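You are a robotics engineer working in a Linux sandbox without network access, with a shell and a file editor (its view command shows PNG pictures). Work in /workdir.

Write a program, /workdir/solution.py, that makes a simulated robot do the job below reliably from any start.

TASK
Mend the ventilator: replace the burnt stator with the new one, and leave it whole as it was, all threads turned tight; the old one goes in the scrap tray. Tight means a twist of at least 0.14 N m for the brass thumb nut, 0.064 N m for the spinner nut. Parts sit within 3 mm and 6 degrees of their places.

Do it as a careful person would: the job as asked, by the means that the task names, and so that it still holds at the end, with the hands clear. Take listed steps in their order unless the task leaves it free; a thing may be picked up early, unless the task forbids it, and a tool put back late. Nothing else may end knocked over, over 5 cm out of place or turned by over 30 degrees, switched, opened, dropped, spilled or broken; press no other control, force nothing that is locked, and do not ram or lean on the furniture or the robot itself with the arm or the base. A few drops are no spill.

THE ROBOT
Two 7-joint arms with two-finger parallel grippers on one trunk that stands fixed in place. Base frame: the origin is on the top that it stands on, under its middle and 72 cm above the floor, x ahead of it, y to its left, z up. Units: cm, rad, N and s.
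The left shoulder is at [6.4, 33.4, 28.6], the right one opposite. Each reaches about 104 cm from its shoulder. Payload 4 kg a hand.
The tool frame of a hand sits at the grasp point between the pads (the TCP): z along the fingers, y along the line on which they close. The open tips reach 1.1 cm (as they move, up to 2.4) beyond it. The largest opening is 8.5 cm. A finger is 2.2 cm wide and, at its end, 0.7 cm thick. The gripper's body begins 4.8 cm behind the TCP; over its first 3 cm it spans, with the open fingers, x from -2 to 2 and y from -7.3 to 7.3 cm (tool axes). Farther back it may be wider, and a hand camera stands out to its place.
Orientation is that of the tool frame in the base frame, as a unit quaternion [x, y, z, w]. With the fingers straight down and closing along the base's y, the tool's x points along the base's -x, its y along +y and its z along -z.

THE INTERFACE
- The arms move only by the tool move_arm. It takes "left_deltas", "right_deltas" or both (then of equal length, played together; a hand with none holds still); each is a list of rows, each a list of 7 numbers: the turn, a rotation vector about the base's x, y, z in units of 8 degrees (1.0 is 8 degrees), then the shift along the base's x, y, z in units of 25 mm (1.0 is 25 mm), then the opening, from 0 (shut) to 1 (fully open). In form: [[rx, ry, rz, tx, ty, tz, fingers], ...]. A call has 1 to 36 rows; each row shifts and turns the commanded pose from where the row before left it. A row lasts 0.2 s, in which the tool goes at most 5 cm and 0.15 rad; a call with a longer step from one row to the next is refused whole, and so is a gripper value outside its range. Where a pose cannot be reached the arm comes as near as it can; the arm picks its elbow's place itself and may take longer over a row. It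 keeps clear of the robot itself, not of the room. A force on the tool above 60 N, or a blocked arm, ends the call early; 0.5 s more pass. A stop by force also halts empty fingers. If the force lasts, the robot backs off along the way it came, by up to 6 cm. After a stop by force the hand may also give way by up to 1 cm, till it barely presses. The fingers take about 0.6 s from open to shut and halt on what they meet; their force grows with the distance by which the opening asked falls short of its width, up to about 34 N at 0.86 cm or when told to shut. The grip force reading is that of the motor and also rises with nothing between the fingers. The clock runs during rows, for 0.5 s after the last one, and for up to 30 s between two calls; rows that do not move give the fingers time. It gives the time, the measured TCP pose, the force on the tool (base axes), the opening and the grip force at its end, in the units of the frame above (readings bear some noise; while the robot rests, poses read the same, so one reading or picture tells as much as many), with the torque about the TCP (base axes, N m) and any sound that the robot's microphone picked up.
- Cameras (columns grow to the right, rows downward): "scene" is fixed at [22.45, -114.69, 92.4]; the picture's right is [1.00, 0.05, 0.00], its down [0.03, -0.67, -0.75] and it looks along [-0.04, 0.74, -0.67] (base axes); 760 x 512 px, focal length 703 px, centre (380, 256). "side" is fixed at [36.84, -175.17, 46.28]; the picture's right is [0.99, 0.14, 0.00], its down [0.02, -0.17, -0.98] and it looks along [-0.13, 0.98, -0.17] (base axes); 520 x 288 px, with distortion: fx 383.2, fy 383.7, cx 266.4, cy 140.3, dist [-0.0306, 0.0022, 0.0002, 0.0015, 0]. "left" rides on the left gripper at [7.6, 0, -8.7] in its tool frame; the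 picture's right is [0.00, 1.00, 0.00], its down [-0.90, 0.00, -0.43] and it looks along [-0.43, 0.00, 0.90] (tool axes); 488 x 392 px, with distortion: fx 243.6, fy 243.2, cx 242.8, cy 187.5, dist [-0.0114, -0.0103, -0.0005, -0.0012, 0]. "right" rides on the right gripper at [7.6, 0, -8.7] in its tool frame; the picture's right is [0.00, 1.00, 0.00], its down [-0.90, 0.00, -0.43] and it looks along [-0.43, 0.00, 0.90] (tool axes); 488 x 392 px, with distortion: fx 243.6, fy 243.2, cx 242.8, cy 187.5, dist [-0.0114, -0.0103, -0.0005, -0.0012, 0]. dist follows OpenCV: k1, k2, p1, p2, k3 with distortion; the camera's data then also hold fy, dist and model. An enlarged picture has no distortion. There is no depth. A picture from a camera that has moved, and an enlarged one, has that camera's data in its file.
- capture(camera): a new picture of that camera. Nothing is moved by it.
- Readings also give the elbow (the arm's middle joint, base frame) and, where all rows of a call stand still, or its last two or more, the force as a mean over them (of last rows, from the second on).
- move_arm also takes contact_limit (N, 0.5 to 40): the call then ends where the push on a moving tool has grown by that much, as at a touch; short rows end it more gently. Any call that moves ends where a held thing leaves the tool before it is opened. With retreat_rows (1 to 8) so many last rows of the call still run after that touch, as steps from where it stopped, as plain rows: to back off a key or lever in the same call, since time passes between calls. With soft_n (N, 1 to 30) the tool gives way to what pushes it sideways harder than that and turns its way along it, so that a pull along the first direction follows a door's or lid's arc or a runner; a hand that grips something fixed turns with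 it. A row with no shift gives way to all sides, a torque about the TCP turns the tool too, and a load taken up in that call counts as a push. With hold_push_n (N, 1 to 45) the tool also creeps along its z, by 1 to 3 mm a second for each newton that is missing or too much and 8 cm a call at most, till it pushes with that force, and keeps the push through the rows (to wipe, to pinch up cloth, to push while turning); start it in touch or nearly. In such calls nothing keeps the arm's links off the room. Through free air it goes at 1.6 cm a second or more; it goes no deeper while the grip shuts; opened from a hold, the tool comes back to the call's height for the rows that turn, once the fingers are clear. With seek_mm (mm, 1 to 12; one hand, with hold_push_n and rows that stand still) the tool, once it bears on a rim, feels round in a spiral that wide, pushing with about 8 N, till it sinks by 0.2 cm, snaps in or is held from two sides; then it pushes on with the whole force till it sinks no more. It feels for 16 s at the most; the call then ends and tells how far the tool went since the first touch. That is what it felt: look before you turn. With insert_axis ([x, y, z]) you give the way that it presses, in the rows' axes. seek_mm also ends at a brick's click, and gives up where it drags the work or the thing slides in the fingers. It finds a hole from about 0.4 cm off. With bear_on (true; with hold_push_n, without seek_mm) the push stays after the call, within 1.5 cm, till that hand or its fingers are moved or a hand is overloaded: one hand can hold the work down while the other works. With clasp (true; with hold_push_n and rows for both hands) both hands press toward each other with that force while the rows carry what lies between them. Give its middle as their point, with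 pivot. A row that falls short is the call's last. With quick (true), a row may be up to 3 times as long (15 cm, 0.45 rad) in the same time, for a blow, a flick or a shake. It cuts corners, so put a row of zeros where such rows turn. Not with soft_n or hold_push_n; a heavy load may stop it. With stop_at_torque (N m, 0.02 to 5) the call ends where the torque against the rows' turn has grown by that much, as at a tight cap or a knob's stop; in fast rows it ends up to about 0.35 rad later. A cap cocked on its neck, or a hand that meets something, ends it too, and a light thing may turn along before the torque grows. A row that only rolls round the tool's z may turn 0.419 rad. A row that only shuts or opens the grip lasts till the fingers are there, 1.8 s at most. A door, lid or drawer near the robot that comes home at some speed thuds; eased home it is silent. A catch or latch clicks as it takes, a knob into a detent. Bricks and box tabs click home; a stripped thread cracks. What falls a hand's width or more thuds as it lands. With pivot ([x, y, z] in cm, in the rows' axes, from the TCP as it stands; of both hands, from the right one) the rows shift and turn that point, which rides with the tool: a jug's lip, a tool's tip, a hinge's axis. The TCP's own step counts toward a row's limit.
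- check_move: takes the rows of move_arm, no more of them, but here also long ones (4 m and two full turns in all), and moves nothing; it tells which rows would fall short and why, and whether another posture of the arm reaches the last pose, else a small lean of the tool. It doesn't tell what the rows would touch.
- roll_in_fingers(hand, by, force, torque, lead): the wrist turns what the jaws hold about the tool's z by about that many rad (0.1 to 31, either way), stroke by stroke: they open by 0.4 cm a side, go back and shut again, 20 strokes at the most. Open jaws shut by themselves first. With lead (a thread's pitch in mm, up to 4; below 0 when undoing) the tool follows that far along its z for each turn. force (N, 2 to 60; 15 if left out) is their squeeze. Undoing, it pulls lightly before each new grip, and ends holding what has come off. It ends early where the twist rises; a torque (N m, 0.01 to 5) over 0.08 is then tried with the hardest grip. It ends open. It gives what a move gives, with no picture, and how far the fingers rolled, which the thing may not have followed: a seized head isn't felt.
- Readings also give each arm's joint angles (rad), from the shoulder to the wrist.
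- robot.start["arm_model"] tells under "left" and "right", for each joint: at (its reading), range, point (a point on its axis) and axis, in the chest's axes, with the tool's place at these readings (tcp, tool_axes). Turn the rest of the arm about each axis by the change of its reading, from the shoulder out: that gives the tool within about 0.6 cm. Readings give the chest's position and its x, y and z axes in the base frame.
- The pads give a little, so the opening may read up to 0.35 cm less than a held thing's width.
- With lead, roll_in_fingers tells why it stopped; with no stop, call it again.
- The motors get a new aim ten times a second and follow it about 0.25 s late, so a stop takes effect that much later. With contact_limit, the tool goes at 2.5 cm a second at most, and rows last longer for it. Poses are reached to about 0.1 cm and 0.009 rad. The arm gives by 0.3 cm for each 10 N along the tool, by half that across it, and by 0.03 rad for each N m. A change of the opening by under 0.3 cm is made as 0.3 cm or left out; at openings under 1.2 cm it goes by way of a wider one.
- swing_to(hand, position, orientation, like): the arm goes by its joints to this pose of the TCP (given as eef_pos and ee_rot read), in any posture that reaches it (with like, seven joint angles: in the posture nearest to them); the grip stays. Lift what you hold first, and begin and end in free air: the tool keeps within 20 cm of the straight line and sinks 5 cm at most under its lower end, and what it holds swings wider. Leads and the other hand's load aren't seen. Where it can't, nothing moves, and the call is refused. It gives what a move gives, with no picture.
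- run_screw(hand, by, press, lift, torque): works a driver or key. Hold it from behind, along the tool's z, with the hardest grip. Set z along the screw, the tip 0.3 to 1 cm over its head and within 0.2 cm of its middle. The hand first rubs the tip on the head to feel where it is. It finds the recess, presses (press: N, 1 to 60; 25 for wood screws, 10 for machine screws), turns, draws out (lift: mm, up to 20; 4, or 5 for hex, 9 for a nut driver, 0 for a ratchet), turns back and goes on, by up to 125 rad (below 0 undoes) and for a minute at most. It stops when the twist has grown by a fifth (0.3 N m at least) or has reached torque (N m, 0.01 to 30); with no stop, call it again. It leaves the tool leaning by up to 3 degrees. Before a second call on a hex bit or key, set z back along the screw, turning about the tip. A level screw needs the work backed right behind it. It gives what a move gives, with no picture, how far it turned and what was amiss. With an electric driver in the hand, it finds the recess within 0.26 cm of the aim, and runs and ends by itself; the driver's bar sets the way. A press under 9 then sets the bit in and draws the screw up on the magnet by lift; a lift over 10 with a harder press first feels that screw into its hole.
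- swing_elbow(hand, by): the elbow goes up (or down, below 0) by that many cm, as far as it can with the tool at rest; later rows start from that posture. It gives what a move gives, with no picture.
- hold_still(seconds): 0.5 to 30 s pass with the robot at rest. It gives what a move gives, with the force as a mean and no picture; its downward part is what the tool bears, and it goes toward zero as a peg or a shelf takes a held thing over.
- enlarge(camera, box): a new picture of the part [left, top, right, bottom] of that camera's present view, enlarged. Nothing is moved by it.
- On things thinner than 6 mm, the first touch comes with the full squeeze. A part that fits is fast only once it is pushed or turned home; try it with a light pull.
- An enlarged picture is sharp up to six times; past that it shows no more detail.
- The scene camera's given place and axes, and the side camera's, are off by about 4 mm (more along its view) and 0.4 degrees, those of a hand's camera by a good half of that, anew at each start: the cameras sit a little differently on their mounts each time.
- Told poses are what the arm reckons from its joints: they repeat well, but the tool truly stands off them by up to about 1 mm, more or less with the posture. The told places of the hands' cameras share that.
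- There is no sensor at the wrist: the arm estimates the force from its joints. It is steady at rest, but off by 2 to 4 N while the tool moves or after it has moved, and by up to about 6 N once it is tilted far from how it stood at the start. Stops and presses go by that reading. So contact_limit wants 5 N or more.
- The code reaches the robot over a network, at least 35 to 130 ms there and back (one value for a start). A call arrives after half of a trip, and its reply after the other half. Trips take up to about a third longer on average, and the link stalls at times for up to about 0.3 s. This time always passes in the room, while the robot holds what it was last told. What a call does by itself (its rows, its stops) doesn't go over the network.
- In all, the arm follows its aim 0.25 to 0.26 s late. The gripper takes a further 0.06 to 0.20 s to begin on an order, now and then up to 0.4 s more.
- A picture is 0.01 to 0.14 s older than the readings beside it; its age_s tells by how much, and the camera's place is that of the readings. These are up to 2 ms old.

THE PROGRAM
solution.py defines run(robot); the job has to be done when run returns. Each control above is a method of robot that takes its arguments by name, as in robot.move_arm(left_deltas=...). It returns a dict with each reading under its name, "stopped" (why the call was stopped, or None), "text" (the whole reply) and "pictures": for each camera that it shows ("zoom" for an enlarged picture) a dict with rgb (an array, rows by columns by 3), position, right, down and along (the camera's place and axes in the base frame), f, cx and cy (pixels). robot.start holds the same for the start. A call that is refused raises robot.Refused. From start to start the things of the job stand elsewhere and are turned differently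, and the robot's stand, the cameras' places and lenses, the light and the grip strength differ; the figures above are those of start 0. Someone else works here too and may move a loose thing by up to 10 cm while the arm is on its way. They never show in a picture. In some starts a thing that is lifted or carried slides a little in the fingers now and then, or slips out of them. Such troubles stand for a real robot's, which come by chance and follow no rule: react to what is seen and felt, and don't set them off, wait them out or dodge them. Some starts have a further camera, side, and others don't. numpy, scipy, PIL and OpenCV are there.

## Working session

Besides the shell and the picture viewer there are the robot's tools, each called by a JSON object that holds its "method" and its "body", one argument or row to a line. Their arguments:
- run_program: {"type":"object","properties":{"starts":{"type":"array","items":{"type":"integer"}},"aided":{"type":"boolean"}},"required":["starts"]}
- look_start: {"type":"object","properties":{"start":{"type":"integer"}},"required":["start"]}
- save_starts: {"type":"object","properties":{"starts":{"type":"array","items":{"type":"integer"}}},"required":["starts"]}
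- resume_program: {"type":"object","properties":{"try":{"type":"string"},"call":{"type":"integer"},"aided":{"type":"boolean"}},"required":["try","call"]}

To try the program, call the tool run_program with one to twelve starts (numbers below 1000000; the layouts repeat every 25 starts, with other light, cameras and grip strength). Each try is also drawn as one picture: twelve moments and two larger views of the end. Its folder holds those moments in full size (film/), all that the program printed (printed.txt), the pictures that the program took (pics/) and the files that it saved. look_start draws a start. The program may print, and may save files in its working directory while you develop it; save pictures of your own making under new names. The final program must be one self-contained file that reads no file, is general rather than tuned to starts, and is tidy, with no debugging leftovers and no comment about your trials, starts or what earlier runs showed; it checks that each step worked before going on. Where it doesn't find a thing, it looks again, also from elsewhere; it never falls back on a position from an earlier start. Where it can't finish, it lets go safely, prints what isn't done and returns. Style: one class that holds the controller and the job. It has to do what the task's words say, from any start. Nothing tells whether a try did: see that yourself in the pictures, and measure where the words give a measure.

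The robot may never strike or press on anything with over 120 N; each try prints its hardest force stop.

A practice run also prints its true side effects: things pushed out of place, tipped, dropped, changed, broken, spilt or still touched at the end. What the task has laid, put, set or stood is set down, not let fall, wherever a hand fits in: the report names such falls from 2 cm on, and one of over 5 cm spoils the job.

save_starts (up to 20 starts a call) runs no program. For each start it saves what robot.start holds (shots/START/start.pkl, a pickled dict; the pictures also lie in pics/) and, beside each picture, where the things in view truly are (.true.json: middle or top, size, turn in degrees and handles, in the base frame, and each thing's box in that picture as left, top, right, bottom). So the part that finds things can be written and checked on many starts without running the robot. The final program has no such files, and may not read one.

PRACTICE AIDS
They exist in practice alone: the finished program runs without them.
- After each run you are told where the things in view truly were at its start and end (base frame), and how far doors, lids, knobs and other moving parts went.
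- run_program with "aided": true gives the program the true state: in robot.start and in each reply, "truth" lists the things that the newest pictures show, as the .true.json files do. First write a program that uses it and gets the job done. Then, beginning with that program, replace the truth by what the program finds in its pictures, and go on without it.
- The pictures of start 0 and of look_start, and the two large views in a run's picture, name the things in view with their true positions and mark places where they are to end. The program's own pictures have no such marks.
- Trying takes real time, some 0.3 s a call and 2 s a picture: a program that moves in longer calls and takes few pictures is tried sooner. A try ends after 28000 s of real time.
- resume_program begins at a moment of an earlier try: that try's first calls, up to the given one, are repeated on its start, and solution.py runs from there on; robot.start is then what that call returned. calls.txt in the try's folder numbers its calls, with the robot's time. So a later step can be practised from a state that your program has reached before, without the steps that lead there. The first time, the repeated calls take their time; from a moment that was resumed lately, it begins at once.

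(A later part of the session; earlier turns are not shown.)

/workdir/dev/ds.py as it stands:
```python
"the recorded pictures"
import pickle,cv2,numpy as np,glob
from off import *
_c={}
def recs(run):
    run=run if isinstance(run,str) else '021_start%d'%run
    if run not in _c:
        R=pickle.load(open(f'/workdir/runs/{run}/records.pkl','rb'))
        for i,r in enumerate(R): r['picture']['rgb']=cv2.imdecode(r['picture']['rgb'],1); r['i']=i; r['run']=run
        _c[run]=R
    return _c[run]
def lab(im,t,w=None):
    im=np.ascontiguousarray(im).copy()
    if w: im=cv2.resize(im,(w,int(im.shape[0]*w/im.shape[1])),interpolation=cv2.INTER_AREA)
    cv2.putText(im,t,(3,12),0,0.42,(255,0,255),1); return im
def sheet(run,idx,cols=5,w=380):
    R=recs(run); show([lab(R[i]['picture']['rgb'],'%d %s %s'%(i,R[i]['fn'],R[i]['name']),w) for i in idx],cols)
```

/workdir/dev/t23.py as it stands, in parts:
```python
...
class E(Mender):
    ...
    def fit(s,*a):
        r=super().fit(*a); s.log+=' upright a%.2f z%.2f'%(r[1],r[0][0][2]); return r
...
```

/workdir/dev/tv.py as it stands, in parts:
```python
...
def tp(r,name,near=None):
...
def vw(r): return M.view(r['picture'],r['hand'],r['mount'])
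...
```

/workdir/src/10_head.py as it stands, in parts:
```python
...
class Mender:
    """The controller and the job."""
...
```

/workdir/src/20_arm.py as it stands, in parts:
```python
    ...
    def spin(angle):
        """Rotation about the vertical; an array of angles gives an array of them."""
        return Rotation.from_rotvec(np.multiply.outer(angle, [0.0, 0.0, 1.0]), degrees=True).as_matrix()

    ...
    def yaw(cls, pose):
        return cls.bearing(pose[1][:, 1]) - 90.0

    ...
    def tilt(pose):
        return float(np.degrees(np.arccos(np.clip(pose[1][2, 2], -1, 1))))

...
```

```bash
cd /workdir/dev; cat t23.py t16.py tv.py; cat > t32.py <<'E'
"held impeller fits with various spans"
from tv import *
import glob
m=Mender(Bot(0)); import ds
for d in sorted(glob.glob('/workdir/runs/02[3-7]_*')+glob.glob('/workdir/runs/03[34]_*')):
    run=d.split('/')[-1]
    for r in recs(run):
        if r['fn']!='held' or r['name']!='impeller': continue
        g=r['guess']; t=tp(r,'impeller',g[0]); v=vw(r); frame=m.spin(m.yaw(r['tool'])+180); out=''
        if t is None: continue
        tt=[x for x in r['truth'] if x['name']=='fan impeller'][0]
        for spans in((0.9,0.15,0.9,0,12),(0.9,0.15,0.9,0,0),(0.9,0.15,0,0,0)):
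            f,a=m.fit([v],'impeller',g,spans,frame); out+=' | %s tilt %.1f a %.2f e %.2f'%(((f[0]-g[0])@frame).round(2),m.tilt(f),a,((f[0]-t[0])@frame)[0])
        print(run,r['i'],r['held']['lean'],'true',((t[0]-g[0])@frame).round(2),tt.get('tilt'),out,flush=True)
    ds._c.clear()
E
python3 t32.py | awk '/ -18 / || NR%4==0 || /034_start76/' | tr -s ' '
```

```text
"examine() on the recorded falls, also with the wrong kind"
from t16 import *
class E(Mender):
    def vantage(s,*a): return 'left',s.vs
    def tour(s,h,p): return p
    def zoom(s,*a): s.k+=1; return s.vs[s.k-1]
    def graspable(s,n): return True
    def fit_freely(s,*a):
        r=super().fit_freely(*a); s.log+=' free t%.0f a%.2f n%d'%(s.tilt(r[0]),r[1],len(a[0])); return r
    def fit(s,*a):
        r=super().fit(*a); s.log+=' upright a%.2f z%.2f'%(r[1],r[0][0][2]); return r
m=E(Bot(0)); wrong='-w' in sys.argv
for run in [a for a in sys.argv[1:] if a!='-w']:
    for c in cases('024_start'+run):
        t=true_of(c); name=c[0]['name']; k=M.kind(name)
        if not t or t['centre'][2]<0: continue
        z=[r for r in c if r['fn']=='fallen'][-3:]; w=[r for r in c if r['fn']=='wide'][-3:]; r=z[-1]
        m.arm[r['hand']].tint=r['tint']; m.front=33; m.vs=[vw(r) for r in z]
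        for nm in ([n for n in('spinner','collar','first nut') if m.kind(n)!=k] if wrong else [name]):
            m.things=dict(r['things']); m.seats=r['seats']; m.built=set(r['built'])-{nm}; m.lost=[nm]; m.k=0; m.log=''; t0=time.time()
            m.things.setdefault(nm,m.seats[nm])
            g=[p for _,p in m.blobs([vw(r) for r in w],nm,np.arange(0.8,17,1.2))]
            g=[np.array(p) for p in g if np.linalg.norm((np.array(p)-t['centre'])[:2])<(5.5 if not wrong else m.looks(name).field-1)]
            if not g:
                if not wrong: print(run,r['i'],name,'no blob')
                continue
            ok=m.examine(nm,g[0]); p=m.things[nm]
            print(run,r['i'],name,'as',nm,'true',t['centre'],t['tilt'],'blob',(g[0]-t['centre']).round(1),ok,m.log,ok and ((m.middle(nm,p)-t['centre']).round(2),round(m.tilt(p)),'lost' if m.lost else 'built' if nm in m.built else 'stands'),'%.0fs'%(time.time()-t0),flush=True)
"free fits on the recorded falls"
from tv import *
def cases(run):
    R=recs(run); out=[]; cur=[]
    for r in R:
        if r['fn'] in('wide','fallen'): cur.append(r)
        elif cur and r['fn']!='snap': out.append(cur); cur=[]
    return out+([cur] if cur else [])
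def true_of(c):
    name=c[0]['name']; z=[r for r in c if r['fn']=='fallen']; g=z[-1]['guess'][0]
    ts=[t for r in z for t in r['truth'] if t['name']==NAMES.get(M.kind(name),name) and np.linalg.norm(np.array(t['centre'])-g)<0.5]
    return ts[-1] if ts else None
if __name__=='__main__':
    rng=np.random.default_rng(0); ims=[]
    for run in sys.argv[1:]:
        for c in cases('024_start'+run):
            t=true_of(c); name=c[0]['name']; k=M.kind(name)
            if not t or (t['tilt']==0 and k in('shell','stator') and rng.random()<0.6): continue
            z=[r for r in c if r['fn']=='fallen'][-3:]; vs=[vw(r) for r in z]; t0=time.time()
            mid=np.array(t['centre'])+rng.uniform(-1,1,3)*[0.25,0.25,0.8]
            p,a=M.fit_freely(vs,k,mid); cen=p[0]+p[1][:,2]*M.PARTS[k].height/2
            print(run,z[-1]['i'],name,'true',t['centre'],t['tilt'],'fit',(cen-t['centre']).round(2),round(np.degrees(np.arccos(min(1,p[1][2,2])))),'a %.2f'%a,'%.0fs'%(time.time()-t0),flush=True)
            if t['tilt']: ims+=[over(v,k,p,'%s %d'%(run,z[-1]['i']),250) for v in (vs*3)[:3]]
    show(ims,6,'/workdir/pics/m%s.png'%sys.argv[1])
from ds import *
import time
from scipy.spatial.transform import Rotation
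M=Mender(Bot(0))
NAMES={'spinner':'spinner nut','impeller':'fan impeller','collar':'dust collar','nut':'brass thumb nut','shell':'front motor shell','tray':'scrap tray','rotor':'cage rotor','rear':'rear motor shell'}
def tp(r,name,near=None):
    k=M.kind(name); out=[]
    for t in r['truth']:
        if t['name']!=NAMES.get(k,name): continue
        yaw=t['yaw']-90; c=np.array(t.get('centre',t.get('top')),float); c[2]=t['foot_top_z'][0] if 'foot_top_z' in t else 0
        if k=='impeller': c=c-M.spin(yaw)@[0.42,0.5,0]
        out.append((c,M.spin(yaw)))
    if near is not None: out.sort(key=lambda o:np.linalg.norm(o[0]-near))
    return out[0] if out else None
def vw(r): return M.view(r['picture'],r['hand'],r['mount'])
def over(v,shape,pose,t='',w=None,im=None):
    im=np.ascontiguousarray(v.rgb).copy() if im is None else im
    P=M.contours(shape,pose,v.eye)[0]@pose[1].T+pose[0]
    for x,y in M.project(v,P): cv2.circle(im,(int(x*16),int(y*16)),14,(0,255,0),-1,cv2.LINE_AA,4)
    return lab(im,t,w)
023_start27 86 0 true [ 0.1 -0.01 0.03] 0 | [-0.24 0.02 -0.25] tilt 1.8 a 0.59 e -0.33 | [-0.11 0.02 -0.2 ] tilt 0.2 a 0.54 e -0.21 | [0.05 0.03 0. ] tilt 0.2 a 0.49 e -0.05
023_start31 28 0 true [ 0.02 0.08 -0.04] 0 | [-0.09 0.03 -0.14] tilt 0.5 a 0.56 e -0.11 | [-0.12 0.03 -0.16] tilt 0.5 a 0.56 e -0.14 | [0.02 0.01 0. ] tilt 0.5 a 0.50 e -0.00
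023_start33 29 0 true [-0.01 -0.04 -0.08] 0 | [-0.18 0. -0.14] tilt 1.0 a 0.55 e -0.17 | [-0.21 -0.01 -0.21] tilt 0.6 a 0.54 e -0.20 | [-0.03 -0.01 0. ] tilt 0.6 a 0.50 e -0.02
025_start53 29 0 true [-0.04 0.03 -0.01] 0 | [-0.25 -0.03 -0.19] tilt 1.8 a 0.57 e -0.20 | [-0.18 -0.03 -0.19] tilt 0.2 a 0.59 e -0.13 | [-0. -0.05 0. ] tilt 0.2 a 0.52 e 0.04
025_start55 28 -18 true [ 0.04 -0.02 -0.22] 1 | [ 0.05 0.05 -0.1 ] tilt 2.0 a 0.63 e 0.01 | [-0.02 0.04 -0.11] tilt 0.5 a 0.58 e -0.06 | [0.01 0.05 0. ] tilt 0.5 a 0.54 e -0.03
025_start55 76 -18 true [ 0.04 -0.1 -0.06] 0 | [-0.01 -0.02 -0.14] tilt 0.7 a 0.59 e -0.05 | [-0.05 -0.02 -0.16] tilt 0.1 a 0.58 e -0.08 | [ 0. -0.02 -0. ] tilt 0.1 a 0.49 e -0.04
025_start60 77 0 true [-0.09 0. -0.01] 0 | [-0.19 0.02 -0.13] tilt 0.3 a 0.56 e -0.10 | [-0.2 0.02 -0.14] tilt 0.3 a 0.55 e -0.11 | [-0.07 -0.01 0. ] tilt 0.3 a 0.50 e 0.02
027_start57 28 0 true [-0.09 -0.12 -0.08] 1 | [-0.17 0.01 -0.16] tilt 0.2 a 0.56 e -0.08 | [-0.14 0.01 -0.14] tilt 0.2 a 0.56 e -0.05 | [-0.02 0.04 0. ] tilt 0.2 a 0.53 e 0.08
027_start69 28 0 true [-0.15 -0.1 0.01] 0 | [-0.27 0.01 -0.16] tilt 1.7 a 0.56 e -0.12 | [-0.17 0.01 -0.13] tilt 0.1 a 0.54 e -0.02 | [-0.04 0.01 0. ] tilt 0.1 a 0.50 e 0.10
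033_start72 29 -18 true [-0.01 -0.1 -0.09] 0 | [ 0.06 0.04 -0.05] tilt 1.8 a 0.62 e 0.07 | [-0.03 0.03 -0.07] tilt 0.2 a 0.59 e -0.02 | [-0.01 0.03 0. ] tilt 0.2 a 0.57 e 0.00
033_start72 117 -18 true [ 0.03 -0.02 0.01] 0 | [-0.47 0.04 -0.31] tilt 6.7 a 0.59 e -0.51 | [ 0. 0.06 -0.06] tilt 0.1 a 0.55 e -0.03 | [0.02 0.05 0. ] tilt 0.1 a 0.54 e -0.01
033_start72 118 -18 true [ 0.16 -0.09 -1.02] 6 | [-0.08 -0.04 -0.07] tilt 1.3 a 0.62 e -0.24 | [-0.01 -0.04 -0.06] tilt 0.3 a 0.61 e -0.17 | [-0.01 -0.04 0. ] tilt 0.3 a 0.60 e -0.17
033_start72 124 -18 true [-0.05 0.01 -0.09] 0 | [-0.5 0.05 -0.38] tilt 6.8 a 0.57 e -0.45 | [-0.01 0.06 -0.12] tilt 0.2 a 0.55 e 0.04 | [0.02 0.05 0. ] tilt 0.2 a 0.51 e 0.07
033_start72 125 -18 true [ 0.16 -0.02 -1.1 ] 7 | [-0.09 0.01 0.01] tilt 0.8 a 0.58 e -0.26 | [-0.04 0.01 0.03] tilt 0.2 a 0.57 e -0.21 | [-0.05 0.01 0. ] tilt 0.2 a 0.57 e -0.21
033_start72 131 -18 true [-0.06 -0.01 0.03] 0 | [-0.49 0.06 -0.28] tilt 6.9 a 0.60 e -0.43 | [ 0.01 0.06 -0.01] tilt 0.2 a 0.57 e 0.07 | [0.02 0.06 0. ] tilt 0.2 a 0.57 e 0.08
033_start72 132 -18 true [ 0.14 -0.03 -1.19] 7 | [-0.1 0.05 -0.04] tilt 0.9 a 0.60 e -0.24 | [-0.06 0.05 -0.03] tilt 0.2 a 0.60 e -0.19 | [-0.05 0.05 0. ] tilt 0.2 a 0.60 e -0.19
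033_start72 138 -18 true [-0.02 0.01 -0.05] 0 | [-0.49 0.06 -0.32] tilt 7.2 a 0.58 e -0.47 | [ 0.01 0.07 -0.05] tilt 0.3 a 0.54 e 0.03 | [0.02 0.07 0. ] tilt 0.3 a 0.52 e 0.05
033_start72 139 -18 true [ 0.16 -0.07 -1.36] 7 | [-0.08 -0.02 -0.1 ] tilt 0.4 a 0.60 e -0.24 | [-0.05 -0.02 -0.09] tilt 0.1 a 0.60 e -0.21 | [-0.04 -0.02 0. ] tilt 0.1 a 0.58 e -0.20
033_start72 145 -18 true [ 0.02 0.04 -0.09] 0 | [-0.44 0.08 -0.36] tilt 6.5 a 0.58 e -0.46 | [ 0.03 0.09 -0.1 ] tilt 0.2 a 0.54 e 0.01 | [0.06 0.08 0. ] tilt 0.2 a 0.50 e 0.04
033_start72 146 -18 true [ 0.15 -0.09 -1.19] 7 | [-0.08 -0.01 -0.06] tilt 0.7 a 0.59 e -0.24 | [-0.04 -0.01 -0.05] tilt 0.1 a 0.58 e -0.20 | [-0.04 -0.01 0. ] tilt 0.1 a 0.57 e -0.19
033_start72 152 -18 true [ 0.03 0.02 -0.01] 0 | [-0.52 0.05 -0.31] tilt 7.5 a 0.58 e -0.55 | [ 0. 0.06 -0.05] tilt 0.1 a 0.54 e -0.03 | [0.02 0.06 0. ] tilt 0.1 a 0.54 e -0.01
033_start72 153 -18 true [ 0.2 -0.03 -1.47] 8 | [-0.04 0.02 -0.09] tilt 0.4 a 0.57 e -0.23 | [-0. 0.02 -0.06] tilt 0.2 a 0.58 e -0.20 | [0. 0.02 0. ] tilt 0.2 a 0.57 e -0.20
033_start72 159 -18 true [-0.07 -0.07 -0.06] 0 | [-0. 0.01 -0.07] tilt 0.5 a 0.55 e 0.06 | [-0.03 0.02 -0.09] tilt 0.1 a 0.55 e 0.03 | [-0. 0.01 -0. ] tilt 0.1 a 0.52 e 0.06
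033_start72 160 -18 true [-0.03 -0.02 -0.16] 1 | [-0.5 -0.01 -0.32] tilt 6.2 a 0.58 e -0.47 | [-0.02 -0.01 -0.02] tilt 0.4 a 0.52 e 0.01 | [-0.01 -0.01 0. ] tilt 0.4 a 0.52 e 0.01
033_start72 161 -18 true [ 0.15 -0.03 -1.2 ] 7 | [-0.1 0.05 0. ] tilt 0.8 a 0.58 e -0.25 | [-0.04 0.05 0.03] tilt 0.3 a 0.58 e -0.19 | [-0.04 0.05 0. ] tilt 0.3 a 0.58 e -0.19
033_start72 167 -18 true [-0.06 0.04 -0.1 ] 0 | [-0.51 0.04 -0.41] tilt 6.6 a 0.58 e -0.45 | [-0.04 0.06 -0.16] tilt 0.2 a 0.53 e 0.03 | [0.01 0.05 0. ] tilt 0.2 a 0.45 e 0.07
033_start72 168 -18 true [ 0.12 -0.09 -1.17] 7 | [-0.09 -0.04 -0.03] tilt 0.5 a 0.61 e -0.21 | [-0.05 -0.03 -0.02] tilt 0.3 a 0.60 e -0.17 | [-0.05 -0.03 0. ] tilt 0.3 a 0.60 e -0.17
033_start72 174 -18 true [ 0.01 0.02 -0.09] 0 | [-0.37 0.03 -0.34] tilt 5.6 a 0.62 e -0.38 | [ 0.02 0.05 -0.11] tilt 0.2 a 0.57 e 0.01 | [0.05 0.04 0. ] tilt 0.2 a 0.53 e 0.03
033_start72 175 -18 true [ 0.18 -0.04 -0.94] 6 | [ 0.01 0.03 -0. ] tilt 0.4 a 0.64 e -0.17 | [0. 0.03 0. ] tilt 0.4 a 0.64 e -0.17 | [0. 0.03 0. ] tilt 0.4 a 0.64 e -0.17
033_start72 181 -18 true [ 0.03 0.01 -0.04] 0 | [-0.35 0. -0.34] tilt 4.9 a 0.62 e -0.38 | [ 0.01 0.01 -0.11] tilt 0.2 a 0.58 e -0.01 | [ 0.04 0.01 -0. ] tilt 0.2 a 0.54 e 0.01
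033_start72 182 -18 true [ 0.13 -0.05 -1.44] 6 | [ 0.12 0.01 -0.3 ] tilt 3.7 a 0.55 e -0.01 | [-0.11 0.01 -0.41] tilt 0.2 a 0.50 e -0.24 | [-0.03 0.04 0. ] tilt 0.2 a 0.34 e -0.16
033_start76 29 0 true [ 0.05 -0.01 -0.02] 0 | [-0.15 -0.03 -0.21] tilt 0.7 a 0.60 e -0.21 | [-0.19 -0.03 -0.22] tilt 0.2 a 0.59 e -0.24 | [-0.01 -0.02 0. ] tilt 0.2 a 0.48 e -0.06
033_start79 28 0 true [-0.06 -0.21 -0.12] 1 | [-0.24 -0.08 -0.25] tilt 1.0 a 0.57 e -0.19 | [-0.2 -0.09 -0.27] tilt 0.6 a 0.58 e -0.14 | [ 0.01 -0.08 0. ] tilt 0.6 a 0.47 e 0.07
033_start84 28 -18 true [-0.03 0.02 -0.09] 0 | [-0.4 0.02 -0.26] tilt 5.9 a 0.63 e -0.38 | [ 0.03 0.03 -0.01] tilt 0.3 a 0.62 e 0.05 | [0.03 0.03 0. ] tilt 0.3 a 0.62 e 0.06
033_start84 87 -18 true [-0.04 0.03 -0.09] 0 | [-0.51 0.04 -0.29] tilt 6.4 a 0.57 e -0.47 | [-0.06 0.05 -0.07] tilt 0.2 a 0.58 e -0.02 | [-0.04 0.04 0. ] tilt 0.2 a 0.56 e -0.00
033_start84 88 -18 true [ 0.11 -0.09 -1.26] 6 | [-0.12 -0.04 -0.11] tilt 0.1 a 0.61 e -0.22 | [-0.11 -0.04 -0.1 ] tilt 0.1 a 0.61 e -0.22 | [-0.1 -0.04 0. ] tilt 0.1 a 0.59 e -0.21
033_start84 94 -18 true [ 0.05 0.05 -0.09] 0 | [-0.39 0.08 -0.34] tilt 6.4 a 0.57 e -0.43 | [ 0.06 0.08 -0.09] tilt 0.1 a 0.57 e 0.01 | [0.08 0.07 0. ] tilt 0.1 a 0.54 e 0.04
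033_start84 95 -18 true [ 0.15 0.02 -1.11] 6 | [-0.09 0. -0.01] tilt 0.4 a 0.62 e -0.24 | [-0.06 -0. -0. ] tilt 0.1 a 0.61 e -0.21 | [-0.06 -0. 0. ] tilt 0.1 a 0.61 e -0.21
033_start84 101 -18 true [ 0.04 -0.1 -0.12] 0 | [ 0.03 -0.02 -0.12] tilt 0.3 a 0.59 e -0.02 | [ 0.02 -0.02 -0.13] tilt 0.2 a 0.59 e -0.03 | [ 0.05 -0.03 0. ] tilt 0.2 a 0.54 e 0.01
034_start72 29 -18 true [-0.07 -0.06 -0.05] 0 | [0.01 0.06 0.02] tilt 1.2 a 0.62 e 0.08 | [-0.06 0.06 -0. ] tilt 0.3 a 0.60 e 0.01 | [-0.06 0.06 0. ] tilt 0.3 a 0.60 e 0.01
034_start72 56 0 true [-0.06 -0.05 -0.09] 0 | [-0.12 -0.07 -0.22] tilt 1.6 a 0.55 e -0.06 | [-0.08 -0.08 -0.25] tilt 0.3 a 0.55 e -0.02 | [ 0.13 -0.07 0. ] tilt 0.3 a 0.48 e 0.19
034_start72 100 0 true [-0.18 -0.01 -0.07] 0 | [-0.22 -0. -0.19] tilt 1.3 a 0.54 e -0.04 | [-0.03 0. -0.06] tilt 0.4 a 0.51 e 0.15 | [ 0.01 -0. 0. ] tilt 0.4 a 0.50 e 0.19
034_start72 144 0 true [-0.24 -0.04 -0.08] 0 | [-0.24 -0.01 -0.2 ] tilt 1.1 a 0.55 e 0.00 | [-0.21 -0.02 -0.23] tilt 0.2 a 0.55 e 0.03 | [-0.02 -0.01 0. ] tilt 0.2 a 0.49 e 0.22
034_start74 45 0 true [ 0.04 0.02 -0. ] 0 | [-0.11 -0.02 -0.12] tilt 1.0 a 0.59 e -0.15 | [-0.04 -0.02 -0.1 ] tilt 0.3 a 0.57 e -0.08 | [ 0.03 -0.02 -0. ] tilt 0.3 a 0.53 e -0.00
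034_start74 88 0 true [ 0.02 -0.04 -0. ] 0 | [-0.12 -0.03 -0.18] tilt 1.2 a 0.58 e -0.14 | [-0.05 -0.03 -0.15] tilt 0.3 a 0.57 e -0.07 | [ 0.06 -0.04 0. ] tilt 0.3 a 0.48 e 0.04
034_start74 131 0 true [-0.01 0.04 0.03] 0 | [-0.2 -0. -0.13] tilt 1.1 a 0.57 e -0.19 | [-0.14 -0. -0.11] tilt 0.2 a 0.56 e -0.12 | [-0.06 -0.01 0. ] tilt 0.2 a 0.51 e -0.04
034_start76 44 0 true [ 0.07 0.05 -0. ] 0 | [-0.11 0.05 -0.2 ] tilt 0.2 a 0.59 e -0.18 | [-0.13 0.05 -0.2 ] tilt 0.1 a 0.59 e -0.20 | [0.04 0.06 0. ] tilt 0.1 a 0.50 e -0.04
034_start76 49 0 true [-0.02 -0.02 -0.03] 0 | [-0.22 0.03 -0.21] tilt 0.4 a 0.56 e -0.20 | [-0.2 0.03 -0.2 ] tilt 0.1 a 0.56 e -0.18 | [-0.04 0.04 0. ] tilt 0.1 a 0.46 e -0.02
034_start76 58 0 true [ 0.05 -0.05 -0.22] 1 | [-0.16 0.02 -0.39] tilt 1.3 a 0.57 e -0.21 | [-0.1 0.03 -0.38] tilt 0.5 a 0.56 e -0.15 | [0.16 0.01 0. ] tilt 0.5 a 0.34 e 0.11
034_start76 69 0 true [ 0.05 0.02 -0.04] 0 | [-0.24 0.03 -0.28] tilt 1.5 a 0.62 e -0.29 | [-0.17 0.03 -0.28] tilt 0.0 a 0.63 e -0.22 | [0.05 0.06 0. ] tilt 0.0 a 0.47 e 0.01
034_start76 80 0 true [ 0.11 -0.02 -0.01] 0 | [-0.21 -0.02 -0.29] tilt 1.5 a 0.60 e -0.32 | [-0.12 -0.02 -0.27] tilt 0.2 a 0.62 e -0.23 | [0.09 0.01 0. ] tilt 0.2 a 0.47 e -0.02
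034_start76 91 0 true [0.17 0.01 0. ] 0 | [-0.08 -0.01 -0.15] tilt 0.3 a 0.62 e -0.25 | [-0.11 -0.02 -0.17] tilt 0.0 a 0.61 e -0.28 | [ 0.03 -0. 0. ] tilt 0.0 a 0.54 e -0.13
034_start76 102 0 true [ 0.02 0.02 -0.04] 0 | [-0.15 -0.01 -0.23] tilt 0.5 a 0.63 e -0.17 | [-0.19 -0.01 -0.25] tilt 0.1 a 0.62 e -0.21 | [0.02 0.02 0. ] tilt 0.1 a 0.50 e -0.01
034_start76 113 0 true [0.1 0.05 0.02] 0 | [-0.08 -0.01 -0.16] tilt 0.4 a 0.60 e -0.18 | [-0.12 -0.01 -0.18] tilt 0.0 a 0.61 e -0.22 | [0.03 0. 0. ] tilt 0.0 a 0.54 e -0.07
034_start76 124 0 true [0.09 0.05 0.02] 0 | [-0.11 -0.03 -0.17] tilt 0.6 a 0.61 e -0.20 | [-0.16 -0.04 -0.21] tilt 0.2 a 0.61 e -0.25 | [ 0.02 -0.02 0. ] tilt 0.2 a 0.52 e -0.07
034_start76 133 0 true [ 0.16 0.03 -0.06] 0 | [-0.08 -0.05 -0.2 ] tilt 0.4 a 0.64 e -0.24 | [-0.11 -0.04 -0.22] tilt 0.0 a 0.63 e -0.27 | [ 0.06 -0.03 0. ] tilt 0.0 a 0.52 e -0.10
034_start76 144 0 true [0.05 0.05 0.02] 0 | [-0.12 -0. -0.17] tilt 0.4 a 0.63 e -0.17 | [-0.15 -0. -0.19] tilt 0.0 a 0.63 e -0.21 | [0.01 0.02 0. ] tilt 0.0 a 0.54 e -0.04
034_start76 163 0 true [ 0.1 0.02 -0.34] 1 | [-0.12 0.01 -0.35] tilt 0.0 a 0.59 e -0.22 | [-0.13 0.01 -0.36] tilt 0.0 a 0.59 e -0.23 | [0.15 0.06 0. ] tilt 0.0 a 0.39 e 0.04
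034_start83 33 0 true [-0.03 -0.01 -0.04] 0 | [-0.14 0.01 -0.17] tilt 0.2 a 0.56 e -0.11 | [-0.14 0.01 -0.17] tilt 0.2 a 0.56 e -0.11 | [0. 0.02 0. ] tilt 0.2 a 0.49 e 0.03
034_start83 77 0 true [ 0. 0.09 -0.1 ] 0 | [-0.19 0.02 -0.24] tilt 0.2 a 0.56 e -0.19 | [-0.16 0.02 -0.23] tilt 0.1 a 0.57 e -0.17 | [0.03 0.01 0. ] tilt 0.1 a 0.43 e 0.02
034_start83 121 0 true [-0.01 0.07 -0.07] 0 | [-0.22 0.05 -0.22] tilt 0.4 a 0.58 e -0.22 | [-0.2 0.05 -0.21] tilt 0.1 a 0.58 e -0.19 | [-0.02 0.05 0. ] tilt 0.1 a 0.47 e -0.02
```

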